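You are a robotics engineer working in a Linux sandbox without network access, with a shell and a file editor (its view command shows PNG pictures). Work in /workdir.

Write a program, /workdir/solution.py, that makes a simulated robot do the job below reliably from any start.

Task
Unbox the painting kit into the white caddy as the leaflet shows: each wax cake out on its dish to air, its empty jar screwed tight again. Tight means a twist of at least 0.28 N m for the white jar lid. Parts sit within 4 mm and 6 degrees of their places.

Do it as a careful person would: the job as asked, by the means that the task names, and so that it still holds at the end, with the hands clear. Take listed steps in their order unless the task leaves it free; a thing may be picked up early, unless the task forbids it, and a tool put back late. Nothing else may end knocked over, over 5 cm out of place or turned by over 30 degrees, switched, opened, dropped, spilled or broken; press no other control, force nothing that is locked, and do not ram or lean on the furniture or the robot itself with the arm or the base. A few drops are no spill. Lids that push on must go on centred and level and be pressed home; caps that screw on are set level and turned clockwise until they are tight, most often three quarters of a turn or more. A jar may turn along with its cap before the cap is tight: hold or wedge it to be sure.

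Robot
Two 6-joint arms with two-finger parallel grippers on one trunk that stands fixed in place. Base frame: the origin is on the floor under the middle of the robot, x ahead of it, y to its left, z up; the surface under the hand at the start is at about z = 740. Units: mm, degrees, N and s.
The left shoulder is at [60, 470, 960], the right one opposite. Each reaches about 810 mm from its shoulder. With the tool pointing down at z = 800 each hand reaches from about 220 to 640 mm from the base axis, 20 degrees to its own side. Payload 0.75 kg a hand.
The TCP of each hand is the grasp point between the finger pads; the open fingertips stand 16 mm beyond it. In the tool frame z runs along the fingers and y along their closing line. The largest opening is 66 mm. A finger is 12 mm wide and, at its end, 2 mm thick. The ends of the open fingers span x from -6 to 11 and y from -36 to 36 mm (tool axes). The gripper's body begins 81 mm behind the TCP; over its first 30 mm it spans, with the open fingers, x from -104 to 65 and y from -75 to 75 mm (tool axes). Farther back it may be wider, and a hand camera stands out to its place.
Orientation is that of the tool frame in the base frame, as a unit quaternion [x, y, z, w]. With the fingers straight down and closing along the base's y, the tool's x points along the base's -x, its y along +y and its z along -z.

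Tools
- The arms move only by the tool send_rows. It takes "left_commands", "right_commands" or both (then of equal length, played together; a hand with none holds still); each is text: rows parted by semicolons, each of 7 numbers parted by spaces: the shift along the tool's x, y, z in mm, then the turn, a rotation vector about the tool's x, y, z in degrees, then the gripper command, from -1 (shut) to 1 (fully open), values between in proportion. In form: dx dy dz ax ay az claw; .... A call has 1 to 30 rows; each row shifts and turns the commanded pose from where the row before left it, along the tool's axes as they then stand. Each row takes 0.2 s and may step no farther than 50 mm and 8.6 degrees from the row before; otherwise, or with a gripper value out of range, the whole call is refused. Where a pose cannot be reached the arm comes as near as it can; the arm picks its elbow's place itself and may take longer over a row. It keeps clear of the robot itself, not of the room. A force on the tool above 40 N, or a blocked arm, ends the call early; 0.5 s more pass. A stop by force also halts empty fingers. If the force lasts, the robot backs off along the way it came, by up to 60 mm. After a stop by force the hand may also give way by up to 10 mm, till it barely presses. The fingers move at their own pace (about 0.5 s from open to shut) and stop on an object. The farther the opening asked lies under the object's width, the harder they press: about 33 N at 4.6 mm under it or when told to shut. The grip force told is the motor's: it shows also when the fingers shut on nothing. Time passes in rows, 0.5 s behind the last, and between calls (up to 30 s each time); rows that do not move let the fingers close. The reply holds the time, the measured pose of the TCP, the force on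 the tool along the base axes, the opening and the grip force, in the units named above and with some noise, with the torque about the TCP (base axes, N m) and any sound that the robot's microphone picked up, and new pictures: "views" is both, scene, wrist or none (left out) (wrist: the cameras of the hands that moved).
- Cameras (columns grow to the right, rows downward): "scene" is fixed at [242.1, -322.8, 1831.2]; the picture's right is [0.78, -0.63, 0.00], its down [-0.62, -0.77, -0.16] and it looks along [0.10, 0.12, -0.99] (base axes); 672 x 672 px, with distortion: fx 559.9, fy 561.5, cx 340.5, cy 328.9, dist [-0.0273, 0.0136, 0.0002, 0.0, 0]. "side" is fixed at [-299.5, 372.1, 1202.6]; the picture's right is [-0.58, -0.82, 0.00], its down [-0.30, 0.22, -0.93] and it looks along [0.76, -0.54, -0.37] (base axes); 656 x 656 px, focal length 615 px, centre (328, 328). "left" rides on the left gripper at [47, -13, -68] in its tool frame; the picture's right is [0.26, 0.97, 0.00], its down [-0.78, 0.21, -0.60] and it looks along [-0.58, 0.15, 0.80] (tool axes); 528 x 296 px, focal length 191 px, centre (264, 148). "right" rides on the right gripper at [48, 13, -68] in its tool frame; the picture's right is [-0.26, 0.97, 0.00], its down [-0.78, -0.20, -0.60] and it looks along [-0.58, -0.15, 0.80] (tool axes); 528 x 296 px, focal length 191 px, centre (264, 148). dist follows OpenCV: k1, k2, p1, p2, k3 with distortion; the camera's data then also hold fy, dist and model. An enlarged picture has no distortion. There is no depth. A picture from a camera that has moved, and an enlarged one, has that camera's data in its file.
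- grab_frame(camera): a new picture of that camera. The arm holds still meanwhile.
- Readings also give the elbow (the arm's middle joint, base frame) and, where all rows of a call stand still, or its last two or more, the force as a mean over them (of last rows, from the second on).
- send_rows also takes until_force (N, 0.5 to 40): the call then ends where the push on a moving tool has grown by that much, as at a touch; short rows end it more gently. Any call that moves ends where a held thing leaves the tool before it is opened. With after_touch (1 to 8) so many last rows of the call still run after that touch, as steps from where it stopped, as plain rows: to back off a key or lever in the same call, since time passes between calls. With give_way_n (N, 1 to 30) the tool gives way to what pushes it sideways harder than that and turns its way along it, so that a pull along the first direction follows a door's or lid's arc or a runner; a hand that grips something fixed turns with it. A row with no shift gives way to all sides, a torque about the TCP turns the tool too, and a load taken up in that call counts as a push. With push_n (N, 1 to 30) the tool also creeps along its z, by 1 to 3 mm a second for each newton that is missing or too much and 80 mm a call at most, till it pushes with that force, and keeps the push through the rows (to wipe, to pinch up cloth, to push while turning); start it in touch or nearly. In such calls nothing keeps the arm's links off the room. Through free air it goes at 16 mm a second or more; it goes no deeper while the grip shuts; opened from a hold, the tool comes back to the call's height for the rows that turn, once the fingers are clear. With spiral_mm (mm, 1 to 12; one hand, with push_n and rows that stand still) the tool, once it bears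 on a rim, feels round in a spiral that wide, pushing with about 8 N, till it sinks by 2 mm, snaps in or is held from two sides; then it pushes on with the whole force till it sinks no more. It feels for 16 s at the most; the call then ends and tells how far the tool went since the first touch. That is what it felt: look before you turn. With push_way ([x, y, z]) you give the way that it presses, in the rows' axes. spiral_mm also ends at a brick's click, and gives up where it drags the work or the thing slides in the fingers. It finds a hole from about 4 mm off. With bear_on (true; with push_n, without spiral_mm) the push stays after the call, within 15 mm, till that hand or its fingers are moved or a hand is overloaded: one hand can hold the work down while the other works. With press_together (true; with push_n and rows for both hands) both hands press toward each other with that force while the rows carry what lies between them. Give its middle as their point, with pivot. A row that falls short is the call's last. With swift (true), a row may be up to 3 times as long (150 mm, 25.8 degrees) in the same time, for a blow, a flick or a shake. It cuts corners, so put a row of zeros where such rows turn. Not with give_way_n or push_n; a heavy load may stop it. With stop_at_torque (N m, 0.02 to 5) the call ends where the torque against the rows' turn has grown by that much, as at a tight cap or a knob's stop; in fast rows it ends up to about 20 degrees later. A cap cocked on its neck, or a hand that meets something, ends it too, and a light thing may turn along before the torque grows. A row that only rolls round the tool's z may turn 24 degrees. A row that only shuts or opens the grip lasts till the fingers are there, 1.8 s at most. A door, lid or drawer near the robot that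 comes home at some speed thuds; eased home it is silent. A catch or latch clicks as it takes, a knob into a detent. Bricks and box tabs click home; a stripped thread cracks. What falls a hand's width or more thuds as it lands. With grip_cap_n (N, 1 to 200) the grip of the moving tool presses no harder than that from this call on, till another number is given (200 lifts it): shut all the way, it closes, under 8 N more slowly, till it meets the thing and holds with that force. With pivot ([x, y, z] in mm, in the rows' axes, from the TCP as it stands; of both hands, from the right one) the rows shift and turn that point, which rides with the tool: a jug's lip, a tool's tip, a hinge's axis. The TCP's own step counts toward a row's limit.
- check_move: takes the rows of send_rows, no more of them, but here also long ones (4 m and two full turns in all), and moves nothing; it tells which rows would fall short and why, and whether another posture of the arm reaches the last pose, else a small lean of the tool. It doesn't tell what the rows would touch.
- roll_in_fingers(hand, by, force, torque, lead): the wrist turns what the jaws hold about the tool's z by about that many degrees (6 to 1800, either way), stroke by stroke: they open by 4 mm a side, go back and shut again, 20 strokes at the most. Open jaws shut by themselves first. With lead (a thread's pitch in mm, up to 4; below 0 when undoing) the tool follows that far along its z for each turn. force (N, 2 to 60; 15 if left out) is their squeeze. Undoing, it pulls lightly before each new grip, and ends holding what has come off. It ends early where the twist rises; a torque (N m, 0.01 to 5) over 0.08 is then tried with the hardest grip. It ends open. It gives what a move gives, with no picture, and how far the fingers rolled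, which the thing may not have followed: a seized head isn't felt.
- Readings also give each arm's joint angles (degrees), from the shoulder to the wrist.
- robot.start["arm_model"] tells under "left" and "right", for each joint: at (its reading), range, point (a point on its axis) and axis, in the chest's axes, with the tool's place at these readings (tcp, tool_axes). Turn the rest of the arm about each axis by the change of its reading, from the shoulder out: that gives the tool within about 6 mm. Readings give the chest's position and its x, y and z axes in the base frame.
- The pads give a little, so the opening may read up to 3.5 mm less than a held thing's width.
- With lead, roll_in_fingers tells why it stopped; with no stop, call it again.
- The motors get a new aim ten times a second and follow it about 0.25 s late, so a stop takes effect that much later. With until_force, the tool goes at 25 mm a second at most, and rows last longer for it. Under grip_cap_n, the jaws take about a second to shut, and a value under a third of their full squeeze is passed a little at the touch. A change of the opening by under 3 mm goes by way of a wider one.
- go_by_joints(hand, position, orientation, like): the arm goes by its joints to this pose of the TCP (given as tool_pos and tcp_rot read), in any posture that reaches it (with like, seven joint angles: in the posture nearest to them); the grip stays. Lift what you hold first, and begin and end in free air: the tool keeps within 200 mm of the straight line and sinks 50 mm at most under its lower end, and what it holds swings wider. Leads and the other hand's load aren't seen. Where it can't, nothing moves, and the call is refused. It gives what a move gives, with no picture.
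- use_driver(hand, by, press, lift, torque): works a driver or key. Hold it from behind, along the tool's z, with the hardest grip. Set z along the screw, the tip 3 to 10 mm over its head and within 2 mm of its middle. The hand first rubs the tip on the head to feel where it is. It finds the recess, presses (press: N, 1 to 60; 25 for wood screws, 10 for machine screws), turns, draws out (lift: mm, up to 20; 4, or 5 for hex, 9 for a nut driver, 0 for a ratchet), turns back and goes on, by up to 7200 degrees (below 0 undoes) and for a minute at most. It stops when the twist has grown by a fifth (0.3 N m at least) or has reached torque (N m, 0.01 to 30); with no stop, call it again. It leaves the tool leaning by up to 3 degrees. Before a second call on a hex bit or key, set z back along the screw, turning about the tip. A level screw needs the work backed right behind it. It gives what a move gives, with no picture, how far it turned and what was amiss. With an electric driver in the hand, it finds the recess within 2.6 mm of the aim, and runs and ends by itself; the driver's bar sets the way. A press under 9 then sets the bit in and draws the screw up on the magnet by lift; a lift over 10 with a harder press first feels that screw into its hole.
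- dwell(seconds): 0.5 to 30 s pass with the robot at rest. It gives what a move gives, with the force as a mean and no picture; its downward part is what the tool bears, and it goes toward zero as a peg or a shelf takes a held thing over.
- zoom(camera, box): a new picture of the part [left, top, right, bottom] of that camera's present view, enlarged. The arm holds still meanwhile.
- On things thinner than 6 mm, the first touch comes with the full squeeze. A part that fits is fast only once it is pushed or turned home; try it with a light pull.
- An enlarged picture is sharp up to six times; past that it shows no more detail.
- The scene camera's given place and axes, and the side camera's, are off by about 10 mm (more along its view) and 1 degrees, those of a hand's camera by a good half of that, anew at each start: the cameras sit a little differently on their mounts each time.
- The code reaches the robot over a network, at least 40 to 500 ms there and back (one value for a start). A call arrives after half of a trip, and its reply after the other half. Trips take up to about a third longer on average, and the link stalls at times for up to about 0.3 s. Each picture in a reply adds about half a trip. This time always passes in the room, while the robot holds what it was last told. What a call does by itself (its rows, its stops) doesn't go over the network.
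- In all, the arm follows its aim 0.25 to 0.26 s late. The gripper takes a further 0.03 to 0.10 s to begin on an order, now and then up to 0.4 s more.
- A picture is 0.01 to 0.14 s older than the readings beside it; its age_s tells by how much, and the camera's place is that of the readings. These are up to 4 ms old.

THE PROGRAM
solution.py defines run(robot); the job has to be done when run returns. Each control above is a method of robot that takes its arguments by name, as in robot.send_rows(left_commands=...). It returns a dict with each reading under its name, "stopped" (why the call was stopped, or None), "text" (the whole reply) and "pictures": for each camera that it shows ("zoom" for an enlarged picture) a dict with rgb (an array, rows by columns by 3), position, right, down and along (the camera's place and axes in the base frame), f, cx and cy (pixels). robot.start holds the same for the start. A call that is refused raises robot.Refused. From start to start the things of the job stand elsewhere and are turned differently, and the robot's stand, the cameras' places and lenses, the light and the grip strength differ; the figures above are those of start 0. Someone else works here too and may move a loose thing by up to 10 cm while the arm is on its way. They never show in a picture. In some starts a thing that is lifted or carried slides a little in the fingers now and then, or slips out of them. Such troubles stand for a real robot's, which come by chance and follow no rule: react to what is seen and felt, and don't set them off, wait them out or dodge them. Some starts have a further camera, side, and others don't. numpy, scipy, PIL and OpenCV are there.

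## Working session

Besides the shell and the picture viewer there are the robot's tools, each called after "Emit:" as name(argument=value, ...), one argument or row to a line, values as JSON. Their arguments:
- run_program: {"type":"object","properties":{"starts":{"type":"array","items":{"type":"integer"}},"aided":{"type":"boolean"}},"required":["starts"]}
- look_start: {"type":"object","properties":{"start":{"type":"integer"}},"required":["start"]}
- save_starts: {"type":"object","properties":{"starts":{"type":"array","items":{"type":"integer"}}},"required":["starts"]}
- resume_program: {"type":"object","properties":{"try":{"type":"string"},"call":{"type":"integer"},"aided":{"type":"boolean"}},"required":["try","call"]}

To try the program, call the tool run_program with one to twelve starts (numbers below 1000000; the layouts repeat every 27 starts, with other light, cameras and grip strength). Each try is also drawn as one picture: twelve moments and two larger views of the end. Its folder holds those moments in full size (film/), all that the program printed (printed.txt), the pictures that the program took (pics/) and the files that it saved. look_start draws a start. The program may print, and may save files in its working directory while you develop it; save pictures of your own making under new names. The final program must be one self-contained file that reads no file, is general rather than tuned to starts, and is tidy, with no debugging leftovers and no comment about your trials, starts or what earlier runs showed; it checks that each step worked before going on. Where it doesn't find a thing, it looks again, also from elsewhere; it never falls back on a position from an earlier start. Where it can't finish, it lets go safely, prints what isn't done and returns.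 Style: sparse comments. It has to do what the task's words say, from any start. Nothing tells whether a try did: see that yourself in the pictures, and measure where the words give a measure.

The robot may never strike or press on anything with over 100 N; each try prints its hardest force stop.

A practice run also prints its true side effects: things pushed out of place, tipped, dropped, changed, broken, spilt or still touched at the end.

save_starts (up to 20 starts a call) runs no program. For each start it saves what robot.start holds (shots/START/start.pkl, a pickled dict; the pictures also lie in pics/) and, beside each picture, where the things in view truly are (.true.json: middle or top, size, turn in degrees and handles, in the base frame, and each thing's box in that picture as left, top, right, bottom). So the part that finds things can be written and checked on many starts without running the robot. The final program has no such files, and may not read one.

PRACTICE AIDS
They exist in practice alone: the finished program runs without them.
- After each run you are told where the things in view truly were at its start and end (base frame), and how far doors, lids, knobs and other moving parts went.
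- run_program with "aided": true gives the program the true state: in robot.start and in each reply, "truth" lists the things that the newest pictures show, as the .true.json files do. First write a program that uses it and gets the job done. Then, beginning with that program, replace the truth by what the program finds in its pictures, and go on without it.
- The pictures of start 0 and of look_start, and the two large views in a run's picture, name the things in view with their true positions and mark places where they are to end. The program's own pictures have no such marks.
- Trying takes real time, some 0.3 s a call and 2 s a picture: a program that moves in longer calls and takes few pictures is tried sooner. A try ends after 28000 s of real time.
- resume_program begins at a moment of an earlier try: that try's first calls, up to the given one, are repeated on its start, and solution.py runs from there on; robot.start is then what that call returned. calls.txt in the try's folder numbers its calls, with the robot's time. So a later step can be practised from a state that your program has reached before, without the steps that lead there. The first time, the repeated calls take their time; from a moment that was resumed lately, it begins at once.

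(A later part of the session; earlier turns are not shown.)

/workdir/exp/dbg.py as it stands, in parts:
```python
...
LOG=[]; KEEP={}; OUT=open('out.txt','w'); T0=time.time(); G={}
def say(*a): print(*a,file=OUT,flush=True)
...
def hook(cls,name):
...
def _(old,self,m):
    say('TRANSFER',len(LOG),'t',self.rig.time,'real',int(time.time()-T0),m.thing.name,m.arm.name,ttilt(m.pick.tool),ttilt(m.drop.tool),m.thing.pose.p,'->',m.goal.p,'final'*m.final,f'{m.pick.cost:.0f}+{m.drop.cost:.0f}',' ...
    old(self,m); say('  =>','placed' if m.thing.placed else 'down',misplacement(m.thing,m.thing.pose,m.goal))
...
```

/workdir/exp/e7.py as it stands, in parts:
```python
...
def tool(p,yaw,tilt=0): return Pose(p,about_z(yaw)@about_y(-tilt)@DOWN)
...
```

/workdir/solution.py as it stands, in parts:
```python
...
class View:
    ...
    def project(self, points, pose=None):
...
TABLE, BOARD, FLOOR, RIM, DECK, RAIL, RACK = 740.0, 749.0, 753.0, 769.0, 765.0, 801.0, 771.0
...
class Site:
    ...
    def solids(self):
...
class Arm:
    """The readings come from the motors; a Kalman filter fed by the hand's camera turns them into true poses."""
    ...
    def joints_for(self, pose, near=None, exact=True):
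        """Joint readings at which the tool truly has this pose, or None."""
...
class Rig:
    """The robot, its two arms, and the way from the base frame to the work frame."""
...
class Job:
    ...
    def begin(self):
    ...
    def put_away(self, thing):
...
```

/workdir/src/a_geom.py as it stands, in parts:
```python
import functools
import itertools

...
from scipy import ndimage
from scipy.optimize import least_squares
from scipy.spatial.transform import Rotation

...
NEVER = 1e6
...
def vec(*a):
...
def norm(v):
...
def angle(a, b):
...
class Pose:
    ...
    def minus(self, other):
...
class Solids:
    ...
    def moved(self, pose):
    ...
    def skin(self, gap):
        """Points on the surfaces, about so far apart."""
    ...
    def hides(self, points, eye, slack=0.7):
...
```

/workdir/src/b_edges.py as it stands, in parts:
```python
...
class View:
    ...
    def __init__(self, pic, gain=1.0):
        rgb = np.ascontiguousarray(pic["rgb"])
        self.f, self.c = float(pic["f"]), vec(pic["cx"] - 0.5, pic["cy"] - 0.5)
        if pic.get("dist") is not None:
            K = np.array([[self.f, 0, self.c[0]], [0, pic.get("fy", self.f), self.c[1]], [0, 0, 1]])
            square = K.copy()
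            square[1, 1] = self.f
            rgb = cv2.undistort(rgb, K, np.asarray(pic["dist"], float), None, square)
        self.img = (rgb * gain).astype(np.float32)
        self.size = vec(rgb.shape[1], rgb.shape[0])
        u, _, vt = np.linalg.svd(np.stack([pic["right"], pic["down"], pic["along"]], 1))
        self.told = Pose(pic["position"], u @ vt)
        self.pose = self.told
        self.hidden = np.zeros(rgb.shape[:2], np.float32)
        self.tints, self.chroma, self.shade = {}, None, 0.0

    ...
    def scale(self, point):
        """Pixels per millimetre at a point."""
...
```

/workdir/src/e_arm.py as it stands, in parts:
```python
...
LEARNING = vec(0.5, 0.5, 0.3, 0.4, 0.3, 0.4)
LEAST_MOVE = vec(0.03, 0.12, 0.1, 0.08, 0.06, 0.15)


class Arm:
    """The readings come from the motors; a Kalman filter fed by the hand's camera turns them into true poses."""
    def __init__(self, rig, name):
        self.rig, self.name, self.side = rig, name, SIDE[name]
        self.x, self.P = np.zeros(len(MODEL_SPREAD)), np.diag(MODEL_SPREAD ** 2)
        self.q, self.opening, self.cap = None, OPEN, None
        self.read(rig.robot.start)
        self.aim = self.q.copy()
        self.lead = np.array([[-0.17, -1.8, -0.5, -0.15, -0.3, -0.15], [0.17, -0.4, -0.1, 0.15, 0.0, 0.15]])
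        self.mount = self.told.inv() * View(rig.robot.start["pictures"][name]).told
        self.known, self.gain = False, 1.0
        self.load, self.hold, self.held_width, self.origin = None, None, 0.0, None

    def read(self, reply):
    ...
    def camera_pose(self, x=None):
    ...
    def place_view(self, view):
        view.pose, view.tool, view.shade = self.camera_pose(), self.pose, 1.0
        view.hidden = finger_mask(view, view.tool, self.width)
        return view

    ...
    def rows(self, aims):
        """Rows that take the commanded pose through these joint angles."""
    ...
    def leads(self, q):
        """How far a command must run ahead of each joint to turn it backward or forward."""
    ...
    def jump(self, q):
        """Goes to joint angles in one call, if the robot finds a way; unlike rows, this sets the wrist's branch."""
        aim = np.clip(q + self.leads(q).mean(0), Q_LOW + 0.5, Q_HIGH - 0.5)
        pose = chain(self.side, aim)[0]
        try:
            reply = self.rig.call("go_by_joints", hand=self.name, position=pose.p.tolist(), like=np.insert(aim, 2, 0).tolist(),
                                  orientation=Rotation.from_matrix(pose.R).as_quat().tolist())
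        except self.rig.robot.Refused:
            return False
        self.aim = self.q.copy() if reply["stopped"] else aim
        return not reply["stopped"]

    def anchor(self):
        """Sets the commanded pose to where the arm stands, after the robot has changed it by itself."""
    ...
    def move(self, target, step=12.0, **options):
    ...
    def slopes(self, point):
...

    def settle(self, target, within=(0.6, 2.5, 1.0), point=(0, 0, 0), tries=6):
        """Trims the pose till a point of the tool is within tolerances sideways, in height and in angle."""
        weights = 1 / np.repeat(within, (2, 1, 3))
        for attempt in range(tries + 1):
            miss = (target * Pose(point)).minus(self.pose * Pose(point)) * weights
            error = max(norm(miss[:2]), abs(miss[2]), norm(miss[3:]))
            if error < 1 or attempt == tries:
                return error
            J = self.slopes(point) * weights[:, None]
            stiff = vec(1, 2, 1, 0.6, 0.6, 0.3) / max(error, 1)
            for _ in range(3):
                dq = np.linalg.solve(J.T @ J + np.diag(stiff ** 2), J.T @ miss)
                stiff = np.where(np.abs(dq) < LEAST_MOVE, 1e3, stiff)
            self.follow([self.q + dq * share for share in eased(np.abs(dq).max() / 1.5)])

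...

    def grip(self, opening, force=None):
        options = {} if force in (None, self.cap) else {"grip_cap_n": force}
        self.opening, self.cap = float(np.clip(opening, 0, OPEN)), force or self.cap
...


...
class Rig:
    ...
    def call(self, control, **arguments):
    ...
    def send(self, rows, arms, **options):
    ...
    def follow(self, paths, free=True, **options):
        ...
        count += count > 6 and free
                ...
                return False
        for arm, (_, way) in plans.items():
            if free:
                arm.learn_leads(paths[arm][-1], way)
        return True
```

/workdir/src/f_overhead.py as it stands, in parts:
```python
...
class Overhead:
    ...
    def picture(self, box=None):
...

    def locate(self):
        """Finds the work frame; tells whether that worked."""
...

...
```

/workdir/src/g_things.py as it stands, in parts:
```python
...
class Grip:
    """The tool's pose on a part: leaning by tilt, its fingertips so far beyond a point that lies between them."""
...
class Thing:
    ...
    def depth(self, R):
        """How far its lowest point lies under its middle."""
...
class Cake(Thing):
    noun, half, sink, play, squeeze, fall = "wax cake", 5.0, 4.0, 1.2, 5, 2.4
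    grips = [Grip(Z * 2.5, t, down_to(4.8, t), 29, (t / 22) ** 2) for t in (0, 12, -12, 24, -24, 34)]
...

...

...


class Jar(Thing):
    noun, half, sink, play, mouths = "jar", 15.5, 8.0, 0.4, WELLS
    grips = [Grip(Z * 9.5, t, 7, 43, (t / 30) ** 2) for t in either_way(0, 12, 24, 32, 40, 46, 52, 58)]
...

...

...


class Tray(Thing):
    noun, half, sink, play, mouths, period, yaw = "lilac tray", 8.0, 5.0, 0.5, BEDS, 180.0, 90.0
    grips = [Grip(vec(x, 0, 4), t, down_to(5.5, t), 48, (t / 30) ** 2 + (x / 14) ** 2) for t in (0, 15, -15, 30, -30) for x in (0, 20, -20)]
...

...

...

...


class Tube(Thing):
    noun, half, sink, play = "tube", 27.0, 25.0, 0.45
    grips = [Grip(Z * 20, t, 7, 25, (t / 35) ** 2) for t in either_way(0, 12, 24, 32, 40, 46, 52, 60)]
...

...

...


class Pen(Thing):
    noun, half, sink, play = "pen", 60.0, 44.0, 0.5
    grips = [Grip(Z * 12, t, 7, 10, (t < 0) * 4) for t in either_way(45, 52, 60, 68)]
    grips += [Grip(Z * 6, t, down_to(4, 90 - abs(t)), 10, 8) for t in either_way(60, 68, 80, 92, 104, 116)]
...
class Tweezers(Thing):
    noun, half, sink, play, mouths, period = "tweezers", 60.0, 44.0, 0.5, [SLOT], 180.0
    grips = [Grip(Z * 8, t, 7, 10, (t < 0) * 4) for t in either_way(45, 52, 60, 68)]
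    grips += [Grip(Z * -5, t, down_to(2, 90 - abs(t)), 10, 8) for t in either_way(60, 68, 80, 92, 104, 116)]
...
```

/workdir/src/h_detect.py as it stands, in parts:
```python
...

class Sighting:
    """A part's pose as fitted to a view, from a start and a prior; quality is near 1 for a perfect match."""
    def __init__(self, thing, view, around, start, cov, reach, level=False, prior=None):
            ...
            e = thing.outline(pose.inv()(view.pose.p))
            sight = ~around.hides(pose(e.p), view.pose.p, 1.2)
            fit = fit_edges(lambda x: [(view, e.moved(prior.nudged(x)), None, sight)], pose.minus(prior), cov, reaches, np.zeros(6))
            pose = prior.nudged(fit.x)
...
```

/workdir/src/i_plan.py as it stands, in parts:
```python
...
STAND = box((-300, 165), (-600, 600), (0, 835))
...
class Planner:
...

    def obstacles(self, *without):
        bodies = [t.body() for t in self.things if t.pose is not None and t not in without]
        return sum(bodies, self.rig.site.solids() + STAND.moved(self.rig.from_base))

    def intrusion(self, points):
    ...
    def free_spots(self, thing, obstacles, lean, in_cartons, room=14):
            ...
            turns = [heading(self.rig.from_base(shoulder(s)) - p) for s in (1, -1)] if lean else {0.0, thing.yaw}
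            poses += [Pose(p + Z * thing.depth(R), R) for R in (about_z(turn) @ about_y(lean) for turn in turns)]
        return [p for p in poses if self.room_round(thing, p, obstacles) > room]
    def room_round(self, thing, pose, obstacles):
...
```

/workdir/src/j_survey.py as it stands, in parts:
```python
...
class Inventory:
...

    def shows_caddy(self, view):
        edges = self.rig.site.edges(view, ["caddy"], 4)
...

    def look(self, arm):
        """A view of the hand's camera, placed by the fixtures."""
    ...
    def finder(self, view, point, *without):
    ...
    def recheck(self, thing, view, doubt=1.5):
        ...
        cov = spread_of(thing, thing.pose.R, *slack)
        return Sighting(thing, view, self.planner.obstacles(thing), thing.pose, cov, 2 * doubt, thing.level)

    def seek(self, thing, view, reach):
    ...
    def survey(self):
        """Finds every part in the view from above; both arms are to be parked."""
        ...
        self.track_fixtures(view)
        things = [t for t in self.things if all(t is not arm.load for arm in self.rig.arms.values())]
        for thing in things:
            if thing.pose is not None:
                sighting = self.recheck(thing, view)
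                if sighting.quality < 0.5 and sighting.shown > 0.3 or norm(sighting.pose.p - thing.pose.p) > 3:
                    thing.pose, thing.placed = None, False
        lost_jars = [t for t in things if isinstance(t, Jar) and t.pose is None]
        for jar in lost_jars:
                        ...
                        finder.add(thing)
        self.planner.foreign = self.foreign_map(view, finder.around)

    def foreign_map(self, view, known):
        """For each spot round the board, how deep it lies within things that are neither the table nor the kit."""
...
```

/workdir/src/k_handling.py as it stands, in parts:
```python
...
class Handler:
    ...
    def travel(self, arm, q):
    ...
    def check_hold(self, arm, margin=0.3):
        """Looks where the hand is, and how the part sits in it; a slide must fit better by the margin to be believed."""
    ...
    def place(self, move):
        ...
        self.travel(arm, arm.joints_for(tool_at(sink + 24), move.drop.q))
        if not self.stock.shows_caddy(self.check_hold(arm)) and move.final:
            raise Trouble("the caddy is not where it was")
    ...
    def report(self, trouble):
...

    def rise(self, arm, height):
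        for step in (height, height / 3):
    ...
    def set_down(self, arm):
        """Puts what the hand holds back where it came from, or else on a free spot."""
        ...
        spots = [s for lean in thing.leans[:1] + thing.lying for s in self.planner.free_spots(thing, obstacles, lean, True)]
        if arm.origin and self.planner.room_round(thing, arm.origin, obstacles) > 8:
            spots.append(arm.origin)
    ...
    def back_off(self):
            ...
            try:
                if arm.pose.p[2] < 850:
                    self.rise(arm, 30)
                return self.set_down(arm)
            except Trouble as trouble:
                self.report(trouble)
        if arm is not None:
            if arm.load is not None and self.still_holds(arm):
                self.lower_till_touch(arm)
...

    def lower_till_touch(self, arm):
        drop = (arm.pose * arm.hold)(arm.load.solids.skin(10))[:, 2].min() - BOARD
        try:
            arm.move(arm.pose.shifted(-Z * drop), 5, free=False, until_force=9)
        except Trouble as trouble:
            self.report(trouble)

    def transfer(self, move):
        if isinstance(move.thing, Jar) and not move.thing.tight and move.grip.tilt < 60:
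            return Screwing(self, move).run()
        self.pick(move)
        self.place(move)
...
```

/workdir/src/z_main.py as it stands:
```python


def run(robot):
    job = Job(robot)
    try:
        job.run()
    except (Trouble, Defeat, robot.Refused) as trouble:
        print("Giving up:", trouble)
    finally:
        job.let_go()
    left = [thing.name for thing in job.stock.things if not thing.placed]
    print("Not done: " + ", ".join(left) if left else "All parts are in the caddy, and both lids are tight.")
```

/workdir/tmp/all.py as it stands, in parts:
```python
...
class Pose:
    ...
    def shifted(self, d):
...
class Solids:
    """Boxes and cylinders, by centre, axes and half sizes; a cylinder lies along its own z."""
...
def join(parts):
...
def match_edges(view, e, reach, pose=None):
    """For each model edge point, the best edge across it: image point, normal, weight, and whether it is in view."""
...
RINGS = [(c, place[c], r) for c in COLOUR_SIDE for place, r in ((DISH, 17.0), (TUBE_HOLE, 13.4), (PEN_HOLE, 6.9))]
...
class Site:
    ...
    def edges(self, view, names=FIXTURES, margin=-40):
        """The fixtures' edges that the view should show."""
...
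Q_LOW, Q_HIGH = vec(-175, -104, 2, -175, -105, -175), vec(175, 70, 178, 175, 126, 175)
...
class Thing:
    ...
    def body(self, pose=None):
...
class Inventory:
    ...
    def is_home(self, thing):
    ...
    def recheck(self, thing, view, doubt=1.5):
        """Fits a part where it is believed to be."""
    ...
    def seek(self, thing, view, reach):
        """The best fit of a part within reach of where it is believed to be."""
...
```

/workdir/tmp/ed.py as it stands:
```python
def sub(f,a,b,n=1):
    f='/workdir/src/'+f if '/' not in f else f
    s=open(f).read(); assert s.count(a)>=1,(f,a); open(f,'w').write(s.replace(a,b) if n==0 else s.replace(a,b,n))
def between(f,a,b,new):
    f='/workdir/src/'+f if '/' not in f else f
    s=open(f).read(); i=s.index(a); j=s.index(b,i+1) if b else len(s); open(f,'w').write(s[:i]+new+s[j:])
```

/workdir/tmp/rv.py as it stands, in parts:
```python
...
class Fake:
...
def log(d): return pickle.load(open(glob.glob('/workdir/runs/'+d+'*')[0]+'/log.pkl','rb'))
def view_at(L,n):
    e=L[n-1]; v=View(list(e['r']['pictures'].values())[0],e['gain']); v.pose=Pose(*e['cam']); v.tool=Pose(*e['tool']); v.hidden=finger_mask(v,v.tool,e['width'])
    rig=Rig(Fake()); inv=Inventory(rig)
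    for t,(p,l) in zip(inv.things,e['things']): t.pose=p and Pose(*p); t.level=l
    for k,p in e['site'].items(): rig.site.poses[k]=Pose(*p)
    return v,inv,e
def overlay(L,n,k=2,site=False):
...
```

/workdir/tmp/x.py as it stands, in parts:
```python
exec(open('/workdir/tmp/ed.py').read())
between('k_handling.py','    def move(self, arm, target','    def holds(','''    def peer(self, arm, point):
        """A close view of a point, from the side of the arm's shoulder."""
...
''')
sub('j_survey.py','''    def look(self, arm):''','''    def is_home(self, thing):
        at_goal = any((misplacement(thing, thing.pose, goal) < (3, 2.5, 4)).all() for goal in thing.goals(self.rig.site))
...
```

View /workdir/tmp/m.png

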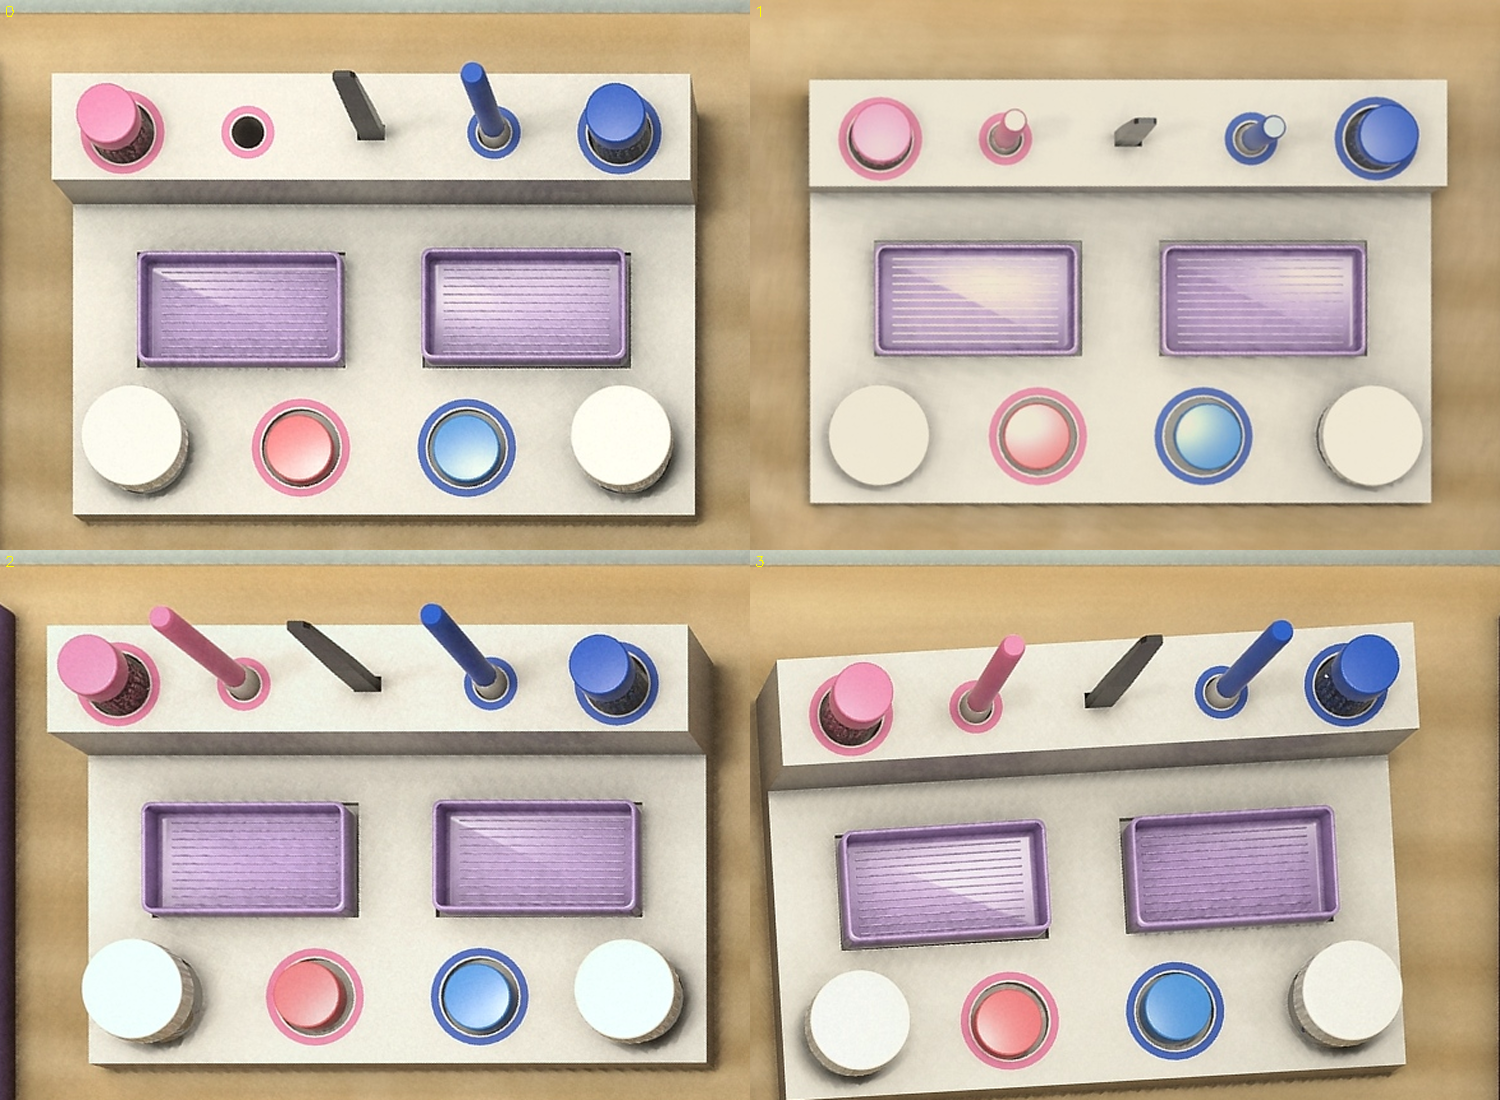

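```bash
cd /workdir && cp -r src tmp/src_022 && cat > tmp/p1.py <<'E'
exec(open('/workdir/tmp/ed.py').read())
# --- creep, settle, ease_in
sub('a_geom.py',"from scipy.optimize import least_squares\n","from scipy.optimize import lsq_linear\n")
sub('e_arm.py',"LEAST_MOVE = vec(0.03, 0.12, 0.1, 0.08, 0.06, 0.15)\n","LEAST_MOVE = vec(0.03, 0.12, 0.1, 0.08, 0.06, 0.15)\nREVERSAL = vec(1.5, 3.5, 2.5)\nTOUCH = 3.5\n")
sub('e_arm.py',"        self.aim = self.q.copy()\n        self.lead =","        self.aim, self.way = self.q.copy(), np.zeros(6)\n        self.lead =")
sub('e_arm.py',"""        aim = np.clip(q + self.leads(q).mean(0), Q_LOW + 0.5, Q_HIGH - 0.5)
        pose = chain""","""        aim, self.way = np.clip(q + self.leads(q).mean(0), Q_LOW + 0.5, Q_HIGH - 0.5), np.zeros(6)
        pose = chain""")
sub('e_arm.py',"""        for arm, (_, way) in plans.items():
            if free:""","""        for arm, (_, way) in plans.items():
            arm.way = np.where(way, way, arm.way)
            if free:""")
between('e_arm.py',"    def settle(","    def grip(",'''    def creep(self, point, step, spread):
        """One short row that nudges a point of the tool; the big joints are reversed only where that is worth their play."""
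        weights = 1 / np.repeat(spread, (2, 1, 3))
        A, b = np.vstack([self.slopes(point) * weights[:, None], 0.3 * np.eye(6)]), np.r_[step * weights, np.zeros(6)]
        options = []
        for way in itertools.product((1, -1, 0), repeat=3):
            way = np.array(way)
            if (way != 0)[self.way[:3] != 0].all():
                fit = lsq_linear(A, b, (np.r_[np.where(way < 0, -9, -1e-6), -9, -9, -9], np.r_[np.where(way > 0, 9, 1e-6), 9, 9, 9]), "bvls")
                options.append((2 * fit.cost + REVERSAL @ (np.abs(way - self.way[:3]) / 2), len(options), fit.x, way))
        dq, way = min(options)[2:]
        way = np.r_[way, np.where(np.abs(dq[3:]) > 0.2, np.sign(dq[3:]), self.way[3:])]
        low, high = self.leads(self.q)
        taut = self.q + (low + high) / 2 + 0.375 * way * (high - low)
        aim, self.way = np.where((way != self.way) & (way * (taut - self.aim) > 0), taut, self.aim) + dq, way
        return self.rig.send(self.rows([aim]), [self])

    def miss(self, target, point):
        return (target * Pose(point)).minus(self.pose * Pose(point))

    def settle(self, target, within=(0.6, 2.5, 1.0), point=(0, 0, 0), tries=6):
        """Trims the pose till a point of the tool is within tolerances sideways, in height and in angle."""
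        for attempt in range(tries + 1):
            miss = self.miss(target, point)
            error = max(norm(miss[:2]) / within[0], abs(miss[2]) / within[1], norm(miss[3:]) / within[2])
            if error < 1 or attempt == tries:
                return error
            if norm(miss[:3]) > 6:
                self.move(target, 5)
            else:
                self.creep(point, 0.9 * miss, 0.6 * np.array(within))

    def ease_in(self, target, point, depth, play):
        """Lowers a point of the tool to a target that lies so deep in a hollow; tells whether it got there.

        It goes in short steps and steers all the while, so that a part that bears lightly on the rim slides in.
        """
        before, waits, stalls = NEVER, 0, 0
        for _ in range(45):
            miss, push = self.miss(target, point), self.force[2]
            left, inside = -miss[2], -miss[2] < depth - 2.5
            held = push > TOUCH and before - left < 0.4
            stalls = stalls + held if before - left < 1 else 0
            if left < 0.9 or (held and left < min(2.0, depth / 2)):
                return True
            if stalls > (6 if inside else 3) or (held and push > (11 if inside else 7)):
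                return False
            drop = 1.0 if held else min(left, 7.0 if inside else max(2.0, left - depth - 3))
            if depth - 0.5 < left < depth + 3.5 and norm(miss[:2]) > play and waits < 4:
                drop, waits = 0.2, waits + 1
            before = left
            if not self.creep(point, np.r_[np.clip(0.8 * miss[:2], -2.5, 2.5), -drop, 0.4 * miss[3:]], (0.4, 0.6 + drop / 8, 0.6)):
                return False
        return False

    def feel_in(self, way, radius):
        """Lets the robot feel round for a hollow that lies this way."""
        tool_way = (self.pose.R.T @ way).round(4).tolist()
        self.rig.call("send_rows", **self.rows([self.aim]), push_n=3, spiral_mm=radius, push_way=tool_way)
        self.anchor()

''')
sub('g_things.py','"tube", 27.0, 25.0, 0.45','"tube", 27.0, 25.0, 0.8')
sub('g_things.py','"jar", 15.5, 8.0, 0.4','"jar", 15.5, 8.0, 0.7')
sub('g_things.py','"lilac tray", 8.0, 5.0, 0.5','"lilac tray", 8.0, 5.0, 0.8')
sub('g_things.py','"pen", 60.0, 44.0, 0.5','"pen", 60.0, 44.0, 1.5')
sub('g_things.py','"tweezers", 60.0, 44.0, 0.5','"tweezers", 60.0, 44.0, 0.9')
sub('g_things.py','"wax cake", 5.0, 4.0, 1.2','"wax cake", 5.0, 4.0, 1.5')
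# --- rings
sub('b_edges.py',"self.tints, self.chroma, self.shade = {}, None, 0.0","self.tints, self.chroma, self.shade, self.caddy = {}, None, 0.0, Pose()")
sub('e_arm.py',"view.pose, view.tool, view.shade = self.camera_pose(), self.pose, 1.0","view.pose, view.tool, view.shade, view.caddy = self.camera_pose(), self.pose, 1.0, self.rig.site.poses[\"caddy\"]")
sub('h_detect.py','''class Sighting:''','''def over_ring(view, colour, points):
    """Which points are seen against one of the caddy's rings of this colour."""
    eye, points = view.caddy.inv()(view.pose.p), view.caddy.inv()(points)
    over = np.zeros(len(points), bool)
    for centre, radius in [(p, r) for c, p, r in RINGS if c == colour]:
        behind = eye + (points - eye) * ((centre[2] - eye[2]) / np.minimum(points[:, 2:] - eye[2], -1e-3))
        over |= np.abs(np.linalg.norm(behind - centre, axis=1) - radius - 2.6) < 2.0 + 1.5 / view.scale(view.caddy(centre))
    return over


class Sighting:''')
sub('h_detect.py',"sight = ~around.hides(pose(e.p), view.pose.p, 1.2)\n","sight = ~around.hides(pose(e.p), view.pose.p, 1.2) & ~over_ring(view, thing.colour, pose(e.p))\n")
E
python3 tmp/p1.py; grep -n "least_squares" src/*.py
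cat > tmp/t15.py <<'E'
# replay post-release looks and hold checks
exec(open('/workdir/tmp/rv.py').read().split("if __name__")[0])
import re
for d in sys.argv[1:]:
    L=log(d); lines=open(glob.glob('/workdir/runs/'+d+'*')[0]+'/out.txt').read().split('\n'); last=None
    for i,l in enumerate(lines):
        if l.startswith('  look'): last=int(l.split()[1])
        if l.startswith('  seek') and (lines[i+1].startswith('  =>') or 'was put' in lines[i+1]):
            v,inv,e=view_at(L,last); v.caddy=inv.rig.site.poses['caddy']; v.shade=1.0
            k=e['sights'][0][0]; th=inv.things[k]
            if not th.colour and not isinstance(th,Tweezers): continue
            r=inv.recheck(th,v); s=inv.seek(th,v,40); th.pose=s.pose
            print(d,last,l[7:50],'| re q %.2f sh %.2f t %.2f | seek q %.2f'%(r.quality,r.shown,r.tint,s.quality),s.pose.p,'tilt %.0f'%angle(s.pose.R[:,2],Z),inv.is_home(th))
E
python3 tmp/t15.py 022_start27 022_start29 022_start30 022_start32
```

```text
022_start27 43 pink wax cake q 0.96 shown 1.00 tint 0.81 [ | re q 0.00 sh 0.00 t 0.00 | seek q 0.92 [-62.08  36.28 769.98] tilt 0 False
022_start27 70 blue wax cake q 0.96 shown 1.00 tint 0.95 [ | re q 0.00 sh 0.00 t 0.00 | seek q 0.85 [-62.47 -36.09 768.6 ] tilt 5 False
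022_start27 330 pink tube q 0.82 shown 0.98 tint 1.00 [ 68. | re q 0.00 sh 0.00 t 0.00 | seek q 0.65 [ 63.59  99.06 829.31] tilt 7 False
022_start27 501 pink tube q 0.86 shown 1.00 tint 1.00 [ 67. | re q 0.00 sh 0.00 t 0.00 | seek q 0.41 [ 69.31 119.37 813.5 ] tilt 90 False
022_start27 532 blue tube q 0.79 shown 0.98 tint 0.97 [  64 | re q 0.00 sh 0.00 t 0.00 | seek q 0.51 [  72.76 -113.12  816.79] tilt 19 False
022_start27 676 tweezers q 0.82 shown 0.44 tint 1.00 [ 64.7 | re q 0.75 sh 0.33 t 1.00 | seek q 0.75 [ 64.83  -0.33 817.01] tilt 0 True
022_start27 849 pink tube q 0.86 shown 1.00 tint 1.00 [ 65. | re q 0.00 sh 0.00 t 0.00 | seek q 0.35 [ 67.92 119.18 813.5 ] tilt 90 False
022_start29 37 pink wax cake q 0.96 shown 0.87 tint 1.00 [ | re q 0.00 sh 0.00 t 0.00 | seek q 0.88 [-60.74  36.86 769.98] tilt 0 False
022_start29 343 blue wax cake q 0.96 shown 0.87 tint 0.98 [ | re q 0.00 sh 0.00 t 0.00 | seek q 0.80 [-60.93 -37.48 769.99] tilt 0 False
022_start29 655 pink tube q 0.86 shown 1.00 tint 0.95 [ 68. | re q 0.00 sh 0.00 t 0.00 | seek q 0.80 [ 68.59  99.66 827.99] tilt 0 False
022_start29 725 blue tube q 0.62 shown 0.82 tint 1.00 [  64 | re q 0.00 sh 0.00 t 0.00 | seek q 0.52 [  43.96 -100.93  815.99] tilt 67 False
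022_start29 1033 tweezers q 0.85 shown 0.45 tint 1.00 [ 65.0 | re q 0.79 sh 0.33 t 1.00 | seek q 0.79 [ 65.06   0.31 816.98] tilt 0 True
022_start30 41 pink wax cake q 0.96 shown 1.00 tint 0.93 [ | re q 0.00 sh 0.00 t 0.00 | seek q 0.77 [-60.01  38.15 769.98] tilt 0 False
022_start30 60 blue wax cake q 0.96 shown 1.00 tint 0.83 [ | re q 0.00 sh 0.00 t 0.00 | seek q 0.86 [-62.14 -36.9  766.77] tilt 15 False
022_start30 249 pink tube q 0.87 shown 0.98 tint 1.00 [ 61. | re q 0.00 sh 0.00 t 0.00 | seek q 0.84 [ 65.88  97.54 828.  ] tilt 0 False
022_start30 534 blue tube q 0.84 shown 1.00 tint 0.93 [  64 | re q 0.00 sh 0.00 t 0.00 | seek q 0.74 [  69.91 -107.95  828.3 ] tilt 1 False
022_start30 673 tweezers q 0.89 shown 0.55 tint 0.99 [ 64.9 | re q 0.79 sh 0.33 t 0.99 | seek q 0.79 [ 64.82   0.71 816.98] tilt 0 True
022_start32 38 pink wax cake q 0.82 shown 0.95 tint 1.00 [ | re q 0.00 sh 0.00 t 0.00 | seek q 0.87 [-62.6   37.09 769.99] tilt 0 False
022_start32 59 blue wax cake q 0.96 shown 1.00 tint 0.77 [ | re q 0.00 sh 0.00 t 0.00 | seek q 0.86 [-60.7  -35.38 767.96] tilt 2 True
022_start32 383 pink tube q 0.81 shown 0.96 tint 1.00 [ 65. | re q 0.00 sh 0.00 t 0.00 | seek q 0.58 [ 61.55 103.52 830.25] tilt 166 False
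022_start32 404 blue tube q 0.82 shown 1.00 tint 0.91 [-137 | re q 0.00 sh 0.00 t 0.00 | seek q 0.81 [-137.52 -121.    761.48] tilt 90 False
022_start32 457 blue tube q 0.82 shown 0.78 tint 0.97 [  64 | re q 0.00 sh 0.00 t 0.00 | seek q 0.73 [  59.69 -124.71  817.29] tilt 68 False
022_start32 562 tweezers q 0.89 shown 0.55 tint 1.00 [ 57.4 | re q 0.79 sh 0.33 t 1.00 | seek q 0.79 [ 57.57  14.38 816.99] tilt 0 True
```

```bash
cd /workdir && sed -i 's/rig=Rig(Fake()); inv=Inventory(rig)/rig=Rig(Fake()); inv=Inventory(rig); rig.from_base=Pose((-470,100,0))/; s/    return v,inv,e/    v.caddy=rig.site.poses["caddy"]; v.shade=1.0\n    return v,inv,e/' tmp/rv.py && python3 tmp/t15.py 022_start27 022_start29 022_start30 022_start32
```

```text
022_start27 43 pink wax cake q 0.96 shown 1.00 tint 0.81 [ | re q 0.96 sh 1.00 t 0.81 | seek q 0.96 [-61.89  36.08 766.06] tilt 0 True
022_start27 70 blue wax cake q 0.96 shown 1.00 tint 0.95 [ | re q 0.96 sh 1.00 t 0.95 | seek q 0.96 [-62.13 -36.35 766.  ] tilt 0 True
022_start27 330 pink tube q 0.82 shown 0.98 tint 1.00 [ 68. | re q 0.84 sh 0.47 t 1.00 | seek q 0.84 [ 65.62 105.18 802.96] tilt 0 True
022_start27 501 pink tube q 0.86 shown 1.00 tint 1.00 [ 67. | re q 0.69 sh 0.25 t 1.00 | seek q 0.69 [ 65.4  104.79 803.  ] tilt 0 True
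022_start27 532 blue tube q 0.79 shown 0.98 tint 0.97 [  64 | re q 0.87 sh 0.64 t 0.97 | seek q 0.87 [  64.71 -105.7   803.01] tilt 0 True
022_start27 676 tweezers q 0.82 shown 0.44 tint 1.00 [ 64.7 | re q 0.82 sh 0.44 t 1.00 | seek q 0.82 [ 64.74  -0.27 817.01] tilt 0 True
022_start27 849 pink tube q 0.86 shown 1.00 tint 1.00 [ 65. | re q 0.00 sh 0.00 t 1.00 | seek q 0.35 [ 67.92 119.18 813.5 ] tilt 90 False
022_start29 37 pink wax cake q 0.96 shown 0.87 tint 1.00 [ | re q 0.91 sh 0.63 t 1.00 | seek q 0.91 [-61.43  36.84 765.97] tilt 0 True
022_start29 343 blue wax cake q 0.96 shown 0.87 tint 0.98 [ | re q 0.94 sh 0.74 t 0.98 | seek q 0.94 [-61.3  -37.26 765.93] tilt 0 True
022_start29 655 pink tube q 0.86 shown 1.00 tint 0.95 [ 68. | re q 0.69 sh 0.25 t 1.00 | seek q 0.80 [ 68.59  99.66 827.99] tilt 0 False
022_start29 725 blue tube q 0.62 shown 0.82 tint 1.00 [  64 | re q 0.62 sh 0.53 t 1.00 | seek q 0.62 [  64.49 -105.37  802.98] tilt 0 True
022_start29 1033 tweezers q 0.85 shown 0.45 tint 1.00 [ 65.0 | re q 0.85 sh 0.45 t 1.00 | seek q 0.85 [ 65.04   0.35 816.98] tilt 0 True
022_start30 41 pink wax cake q 0.96 shown 1.00 tint 0.93 [ | re q 0.94 sh 0.85 t 0.93 | seek q 0.94 [-60.61  37.63 766.  ] tilt 0 True
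022_start30 60 blue wax cake q 0.96 shown 1.00 tint 0.83 [ | re q 0.96 sh 1.00 t 0.83 | seek q 0.96 [-61.58 -36.61 765.88] tilt 0 True
022_start30 249 pink tube q 0.87 shown 0.98 tint 1.00 [ 61. | re q 0.51 sh 0.23 t 1.00 | seek q 0.84 [ 65.88  97.54 828.  ] tilt 0 False
022_start30 534 blue tube q 0.84 shown 1.00 tint 0.93 [  64 | re q 0.90 sh 0.65 t 0.93 | seek q 0.90 [  64.39 -104.74  803.  ] tilt 0 True
022_start30 673 tweezers q 0.89 shown 0.55 tint 0.99 [ 64.9 | re q 0.89 sh 0.55 t 0.99 | seek q 0.89 [ 64.91   0.72 816.96] tilt 0 True
022_start32 38 pink wax cake q 0.82 shown 0.95 tint 1.00 [ | re q 0.90 sh 0.64 t 1.00 | seek q 0.90 [-62.51  37.1  765.97] tilt 0 True
022_start32 59 blue wax cake q 0.96 shown 1.00 tint 0.77 [ | re q 0.96 sh 1.00 t 0.77 | seek q 0.96 [-60.64 -35.63 766.06] tilt 0 True
022_start32 383 pink tube q 0.81 shown 0.96 tint 1.00 [ 65. | re q 0.86 sh 0.60 t 1.00 | seek q 0.86 [ 65.07 105.54 803.02] tilt 0 True
022_start32 404 blue tube q 0.82 shown 1.00 tint 0.91 [-137 | re q 0.82 sh 1.00 t 0.91 | seek q 0.82 [-137.47 -120.96  761.45] tilt 90 False
022_start32 457 blue tube q 0.82 shown 0.78 tint 0.97 [  64 | re q 0.82 sh 0.65 t 0.97 | seek q 0.82 [  64.28 -104.58  802.87] tilt 0 True
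022_start32 562 tweezers q 0.89 shown 0.55 tint 1.00 [ 57.4 | re q 0.89 sh 0.55 t 1.00 | seek q 0.89 [ 57.49  14.28 817.01] tilt 0 True
```

```bash
cd /workdir && python3 tmp/rv.py 022_start27 849 022_start29 655 022_start30 249 022_start32 469s
```

```text
(no output)
```

View /workdir/tmp/m.png

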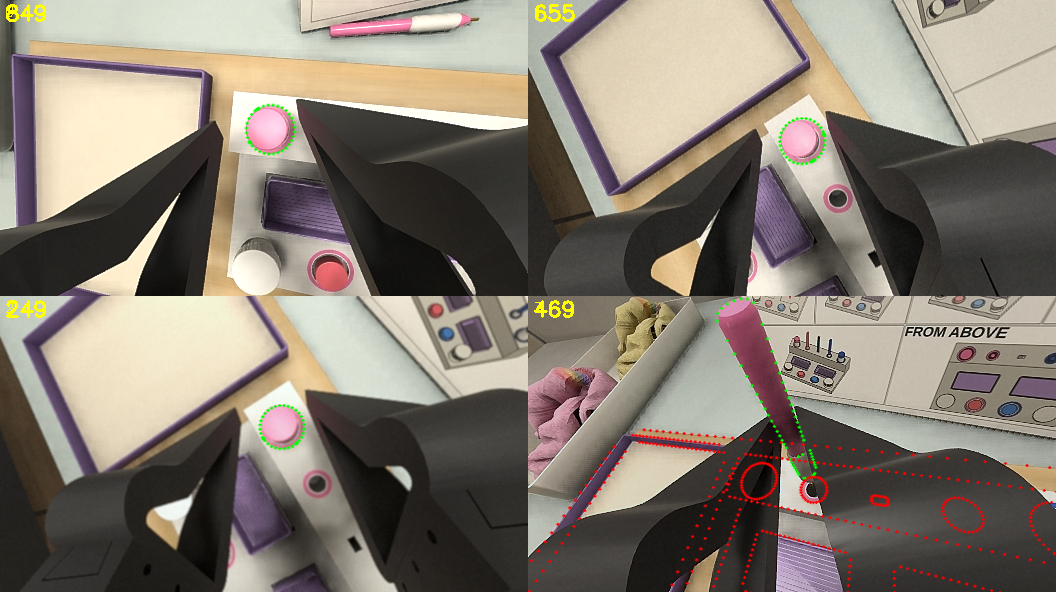

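```bash
cd /workdir && cat > tmp/t16.py <<'E'
exec(open('/workdir/tmp/rv.py').read().split("if __name__")[0])
for d in sys.argv[1:]:
    L=log(d); lines=open(glob.glob('/workdir/runs/'+d+'*')[0]+'/out.txt').read().split('\n'); last=None; first=False; out=[]
    for i,l in enumerate(lines):
        if l.startswith('TRANSFER'): first='final' in l
        if l.startswith('  look'): last=int(l.split()[1])
        if l.startswith('  hold') and first:
            v,inv,e=view_at(L,last); th=inv.things[e['load']]
            if v.tool.p[2]>950: continue
            first=False; site=inv.rig.site
            site.clutter=sum([t.body(v.tool*Pose(*e['hold']) if t is th else None) for t in inv.things if t.pose is not None],Solids())
            r=[]
            for sh in ((0,0,0),(4,0,0),(0,4,0),(20,15,0)):
                keep=site.poses['caddy']; site.poses['caddy']=keep.shifted(vec(*sh))
                ed=site.edges(v,['caddy'],4); w,seen=match_edges(v,ed,1.5)[2:]; site.poses['caddy']=keep
                r.append('%d/%d'%((w>0.3).sum(),seen.sum()))
            out.append(f"{last} {th.name[:9]} {'' if e['fixed'] else 'NOFIX'} {' '.join(r)}")
    print(d,' | '.join(out))
E
python3 tmp/t16.py 022_start27 022_start29 022_start30 022_start32
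```

```text
022_start27 30 pink wax   227/235 79/231 130/233 19/201 | 62 blue wax   144/157 39/152 77/147 13/81 | 104 jar  114/125 42/121 66/126 7/98 | 168 jar  168/183 81/171 91/183 18/110 | 217 lilac tra  111/121 50/119 71/108 22/79 | 260 lilac tra  70/74 22/74 28/71 9/55 | 281 pink tube  80/94 48/104 64/83 15/155 | 366 pink tube  45/46 32/52 38/61 22/86 | 485 pink tube  74/88 60/105 51/80 15/142 | 518 blue tube  199/199 114/224 128/202 33/272 | 547 pink pen  0/0 0/0 0/0 0/1 | 624 blue pen  0/0 0/0 0/0 0/0 | 659 tweezers  46/47 11/64 38/46 21/120 | 723 pink tube  81/87 53/99 63/91 36/176 | 834 pink tube  83/88 47/101 58/80 19/153
022_start29 29 pink wax   190/192 59/188 87/193 21/192 | 335 blue wax   248/251 101/250 119/250 37/236 | 357 jar  228/232 85/231 132/230 16/222 | 382 jar  110/115 55/112 51/115 12/61 | 433 lilac tra  149/151 42/142 65/138 11/108 | 483 lilac tra  129/140 62/125 83/132 47/114 | 512 pink tube  54/57 32/55 44/66 23/91 | 645 pink tube  52/56 39/54 44/66 19/88 | 708 blue tube  289/294 151/314 202/290 68/326 | 738 pink pen  17/18 7/24 17/25 10/54 | 955 blue pen  5/5 3/6 3/5 5/7 | 1015 tweezers  49/53 23/63 41/54 50/122
022_start30 31 pink wax   153/167 51/157 89/174 18/149 | 51 blue wax   131/136 43/133 72/134 10/102 | 103 jar  160/195 76/205 85/194 17/210 | 144 jar  125/135 79/133 75/127 21/137 | 166 lilac tra  98/98 21/89 46/101 11/62 | 206 lilac tra  135/142 57/140 83/133 33/129 | 231 pink tube  84/97 50/95 63/118 21/132 | 311 blue tube  255/260 132/281 166/262 51/313 | 441 blue tube  256/263 138/292 170/263 45/322 | 546 pink pen NOFIX 20/43 6/39 10/54 8/71 | 577 blue pen  17/56 19/58 9/60 14/56 | 656 tweezers  75/110 44/129 47/104 38/129
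022_start32 30 pink wax   104/114 37/111 61/115 15/91 | 48 blue wax   128/150 50/149 72/153 7/133 | 102 jar  188/216 81/221 93/218 20/218 | 153 jar  176/195 81/180 100/191 19/115 | 176 lilac tra  136/136 31/138 51/132 13/101 | 223 lilac tra  120/129 55/130 76/120 31/89 | 248 pink tube  40/43 43/58 39/52 17/84 | 361 pink tube  39/42 36/54 30/47 16/60 | 421 blue tube  227/232 128/238 191/226 79/217 | 469 pink pen  0/0 0/0 0/0 0/0 | 497 blue pen  0/0 0/0 0/0 2/3 | 541 tweezers  49/51 31/70 39/51 25/133
```

```bash
cd /workdir && cat > tmp/p2.py <<'E'
exec(open('/workdir/tmp/ed.py').read())
between('j_survey.py',"    def shows_caddy(","    def look(",'''    def shows_caddy(self, view, share):
        edges = self.rig.site.edges(view, ["caddy"], 4)
        weight, seen = match_edges(view, edges, 1.5)[2:] if len(edges) else (np.zeros(0), np.zeros(0))
        return (weight > 0.3).sum() > max(share * seen.sum(), 25)

    def caddy_stands(self, view):
        """Whether the caddy is still where it is believed to be, by a hand's view or else from above."""
        return self.shows_caddy(view, 0.65) or self.shows_caddy(self.overhead.close_up(self.rig.site.poses["caddy"](DECK * Z), 170), 0.28)

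''')
sub('f_overhead.py','''    def locate(self):''','''    def close_up(self, point, reach):
        whole = self.picture()
        size = 2 * reach * whole.scale(point)
        corner = np.clip(whole.project(point) - size / 2, 0, whole.size - size)
        return self.picture(np.r_[corner, corner + size])

    def locate(self):''')
sub('k_handling.py',"if not self.stock.shows_caddy(self.check_hold(arm)) and move.final:","view = self.check_hold(arm)\n        if move.final and not self.stock.caddy_stands(view):")
sub('j_survey.py','''        return Sighting(thing, view, self.planner.obstacles(thing), thing.pose, cov, 2 * doubt, thing.level)
''','''        sighting = Sighting(thing, view, self.planner.obstacles(thing), thing.pose, cov, 2 * doubt, thing.level)
        if thing.sink > 20 and self.is_home(thing) and (sighting.quality > 0.45 or (sighting.shown < 0.3 and sighting.tint > 0.7)):
            sighting.quality = max(sighting.quality, 0.8)
        return sighting
''')
between('j_survey.py',"        things = [t for t in self.things if all(t is not arm.load","        lost_jars =",'''        view.caddy, unclear = self.rig.site.poses["caddy"], {}
        things = [t for t in self.things if all(t is not arm.load for arm in self.rig.arms.values())]
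        for thing in things:
            if thing.pose is not None:
                sighting = self.recheck(thing, view)
                if sighting.quality < 0.5 and sighting.shown > 0.3 or norm(sighting.pose.p - thing.pose.p) > 3:
                    if thing.placed and thing.sink > 20:
                        unclear[thing] = thing.pose
                    thing.pose = None
''')
sub('j_survey.py','''        self.planner.foreign = self.foreign_map(view, finder.around)''','''        for thing in things:
            if thing.pose is None or (thing in unclear and norm((thing.pose.p - unclear[thing].p)[:2]) < 12):
                thing.pose, thing.level = unclear.get(thing), True
            thing.placed = thing.pose is not None and self.is_home(thing)
        self.planner.foreign = self.foreign_map(view, finder.around)''')
sub('k_handling.py',"if arm.origin and self.planner.room_round(thing, arm.origin, obstacles) > 8:","if arm.origin and self.planner.room_round(thing, arm.origin, self.planner.bodies(thing)) > 5:")
sub('i_plan.py','''    def obstacles(self, *without):
        bodies = [t.body() for t in self.things if t.pose is not None and t not in without]
        return sum(bodies, self.rig.site.solids() + STAND.moved(self.rig.from_base))
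''','''    def bodies(self, *without):
        return sum((t.body() for t in self.things if t.pose is not None and t not in without), Solids())

    def obstacles(self, *without):
        return self.bodies(*without) + self.rig.site.solids() + STAND.moved(self.rig.from_base)
''')
sub('i_plan.py',"            poses += [Pose(p + Z * thing.depth(R), R)","            turns = [*turns, 90, -90] if thing.half > 50 else turns\n            poses += [Pose(p + Z * thing.depth(R), R)")
sub('g_things.py',"Grip(Z * 12, t, 7, 10, (t < 0) * 4)","Grip(Z * 12, t, 7, 10, (t < 0) * 4 + ((abs(t) - 45) / 14) ** 2)")
sub('g_things.py',"Grip(Z * 8, t, 7, 10, (t < 0) * 4)","Grip(Z * 8, t, 7, 10, (t < 0) * 4 + ((abs(t) - 45) / 14) ** 2)")
between('k_handling.py',"    def lower_till_touch(","    def transfer(",'''    def lower_till_touch(self, arm):
        """Brings what the hand holds down on the board in front of the caddy."""
        part = arm.pose * arm.hold
        spot = self.rig.site.poses["caddy"]((-137, np.clip(part.p[1], -120, 120), max(part.p[2], 860)))
        with self.regardless():
            self.travel(arm, arm.joints_for(arm.pose.shifted(spot - part.p), arm.q))
        drop = (arm.pose * arm.hold)(arm.load.solids.skin(10))[:, 2].min() - BOARD
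        with self.regardless():
            arm.move(arm.pose.shifted(-Z * drop), 5, free=False, until_force=6)

''')
sub('k_handling.py','''    def rise(self, arm, height):''','''    @contextlib.contextmanager
    def regardless(self):
        try:
            yield
        except Trouble as trouble:
            self.report(trouble)

    def rise(self, arm, height):''')
sub('k_handling.py','''            try:
                if arm.pose.p[2] < 850:
                    self.rise(arm, 30)
                return self.set_down(arm)
            except Trouble as trouble:
                self.report(trouble)
''','''            with self.regardless():
                if arm.pose.p[2] < 850:
                    self.rise(arm, 30)
                return self.set_down(arm)
''')
sub('a_geom.py',"import functools\n","import contextlib\nimport functools\n")
E
python3 tmp/p2.py
cat > exp/e14.py <<'E'
@hook(Inventory,'shows_caddy')
def _(old,self,view,share):
    e=self.rig.site.edges(view,['caddy'],4); w,s=match_edges(view,e,1.5)[2:] if len(e) else (np.zeros(0),)*2
    say('  caddy',(w>0.3).sum(),s.sum(),share); return old(self,view,share)
SP={'n':0}
_ease=Arm.ease_in
def ease(self,target,point,depth,play):
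    if isinstance(self.load,Tube) and depth>20 and self.load.colour=='blue' and SP['n']==0:
        SP['n']=1
        r=_ease(self,target.shifted(vec(2.5,2.5,0)),point,depth,play)
        if not r:
            t=self.rig.time; self.feel_in(-Z,4); say('  FELT',self.rig.time-t,self.miss(target,point),self.force)
        else: return r
    return _ease(self,target,point,depth,play)
Arm.ease_in=ease
@guarded
def run(robot):
    job=Job(robot); job.begin()
    for t in job.stock.things[6:]: job.put_away(t)
    job.survey(); say('END',job.rig.time,len(LOG),[t.name for t in job.stock.things[6:] if not t.placed])
E
./build.sh src/z_main.py exp/dbg.py exp/e14.py && python3 -c "import ast;ast.parse(open('solution.py').read())" && python3 - <<'E'
exec(open('/workdir/tmp/rv.py').read().split("if __name__")[0])
import time
rig=Rig(Fake()); a=rig.arms['right']; rig.send=lambda rows,arms: print(rows)
for w in ([0,0,0,0,0,0],[1,1,-1,1,1,1],[1,-1,1,1,1,1]):
    a.way=np.array(w,float); t=time.time(); b=a.aim.copy(); a.creep(vec(0,0,30),vec(0.5,-0.7,-2,0,0,0),(0.4,0.85,0.6)); print(a.way,a.aim-b,time.time()-t)
E
```

```text
{'right_commands': '-1.3801 -0.2939 1.9854 0.0747 -0.4059 -0.0054 1.0000'}
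[ 0.  0.  1. -1. -1.  0.] [-0.    0.    0.38 -0.32 -0.64  0.  ] 0.010220050811767578
{'right_commands': '-0.5719 -0.4522 1.8824 0.3773 0.1235 -0.0043 1.0000'}
[ 1.  1. -1. -1.  1.  1.] [-0.    0.27  0.   -0.21  0.07  0.  ] 0.006020545959472656
{'right_commands': '-0.4005 -0.5870 1.9886 0.1589 -0.1330 -0.0071 1.0000'}
[ 1. -1.  1. -1. -1.  1.] [-0.    0.    0.38 -0.21 -0.38  0.  ] 0.005438566207885742
```

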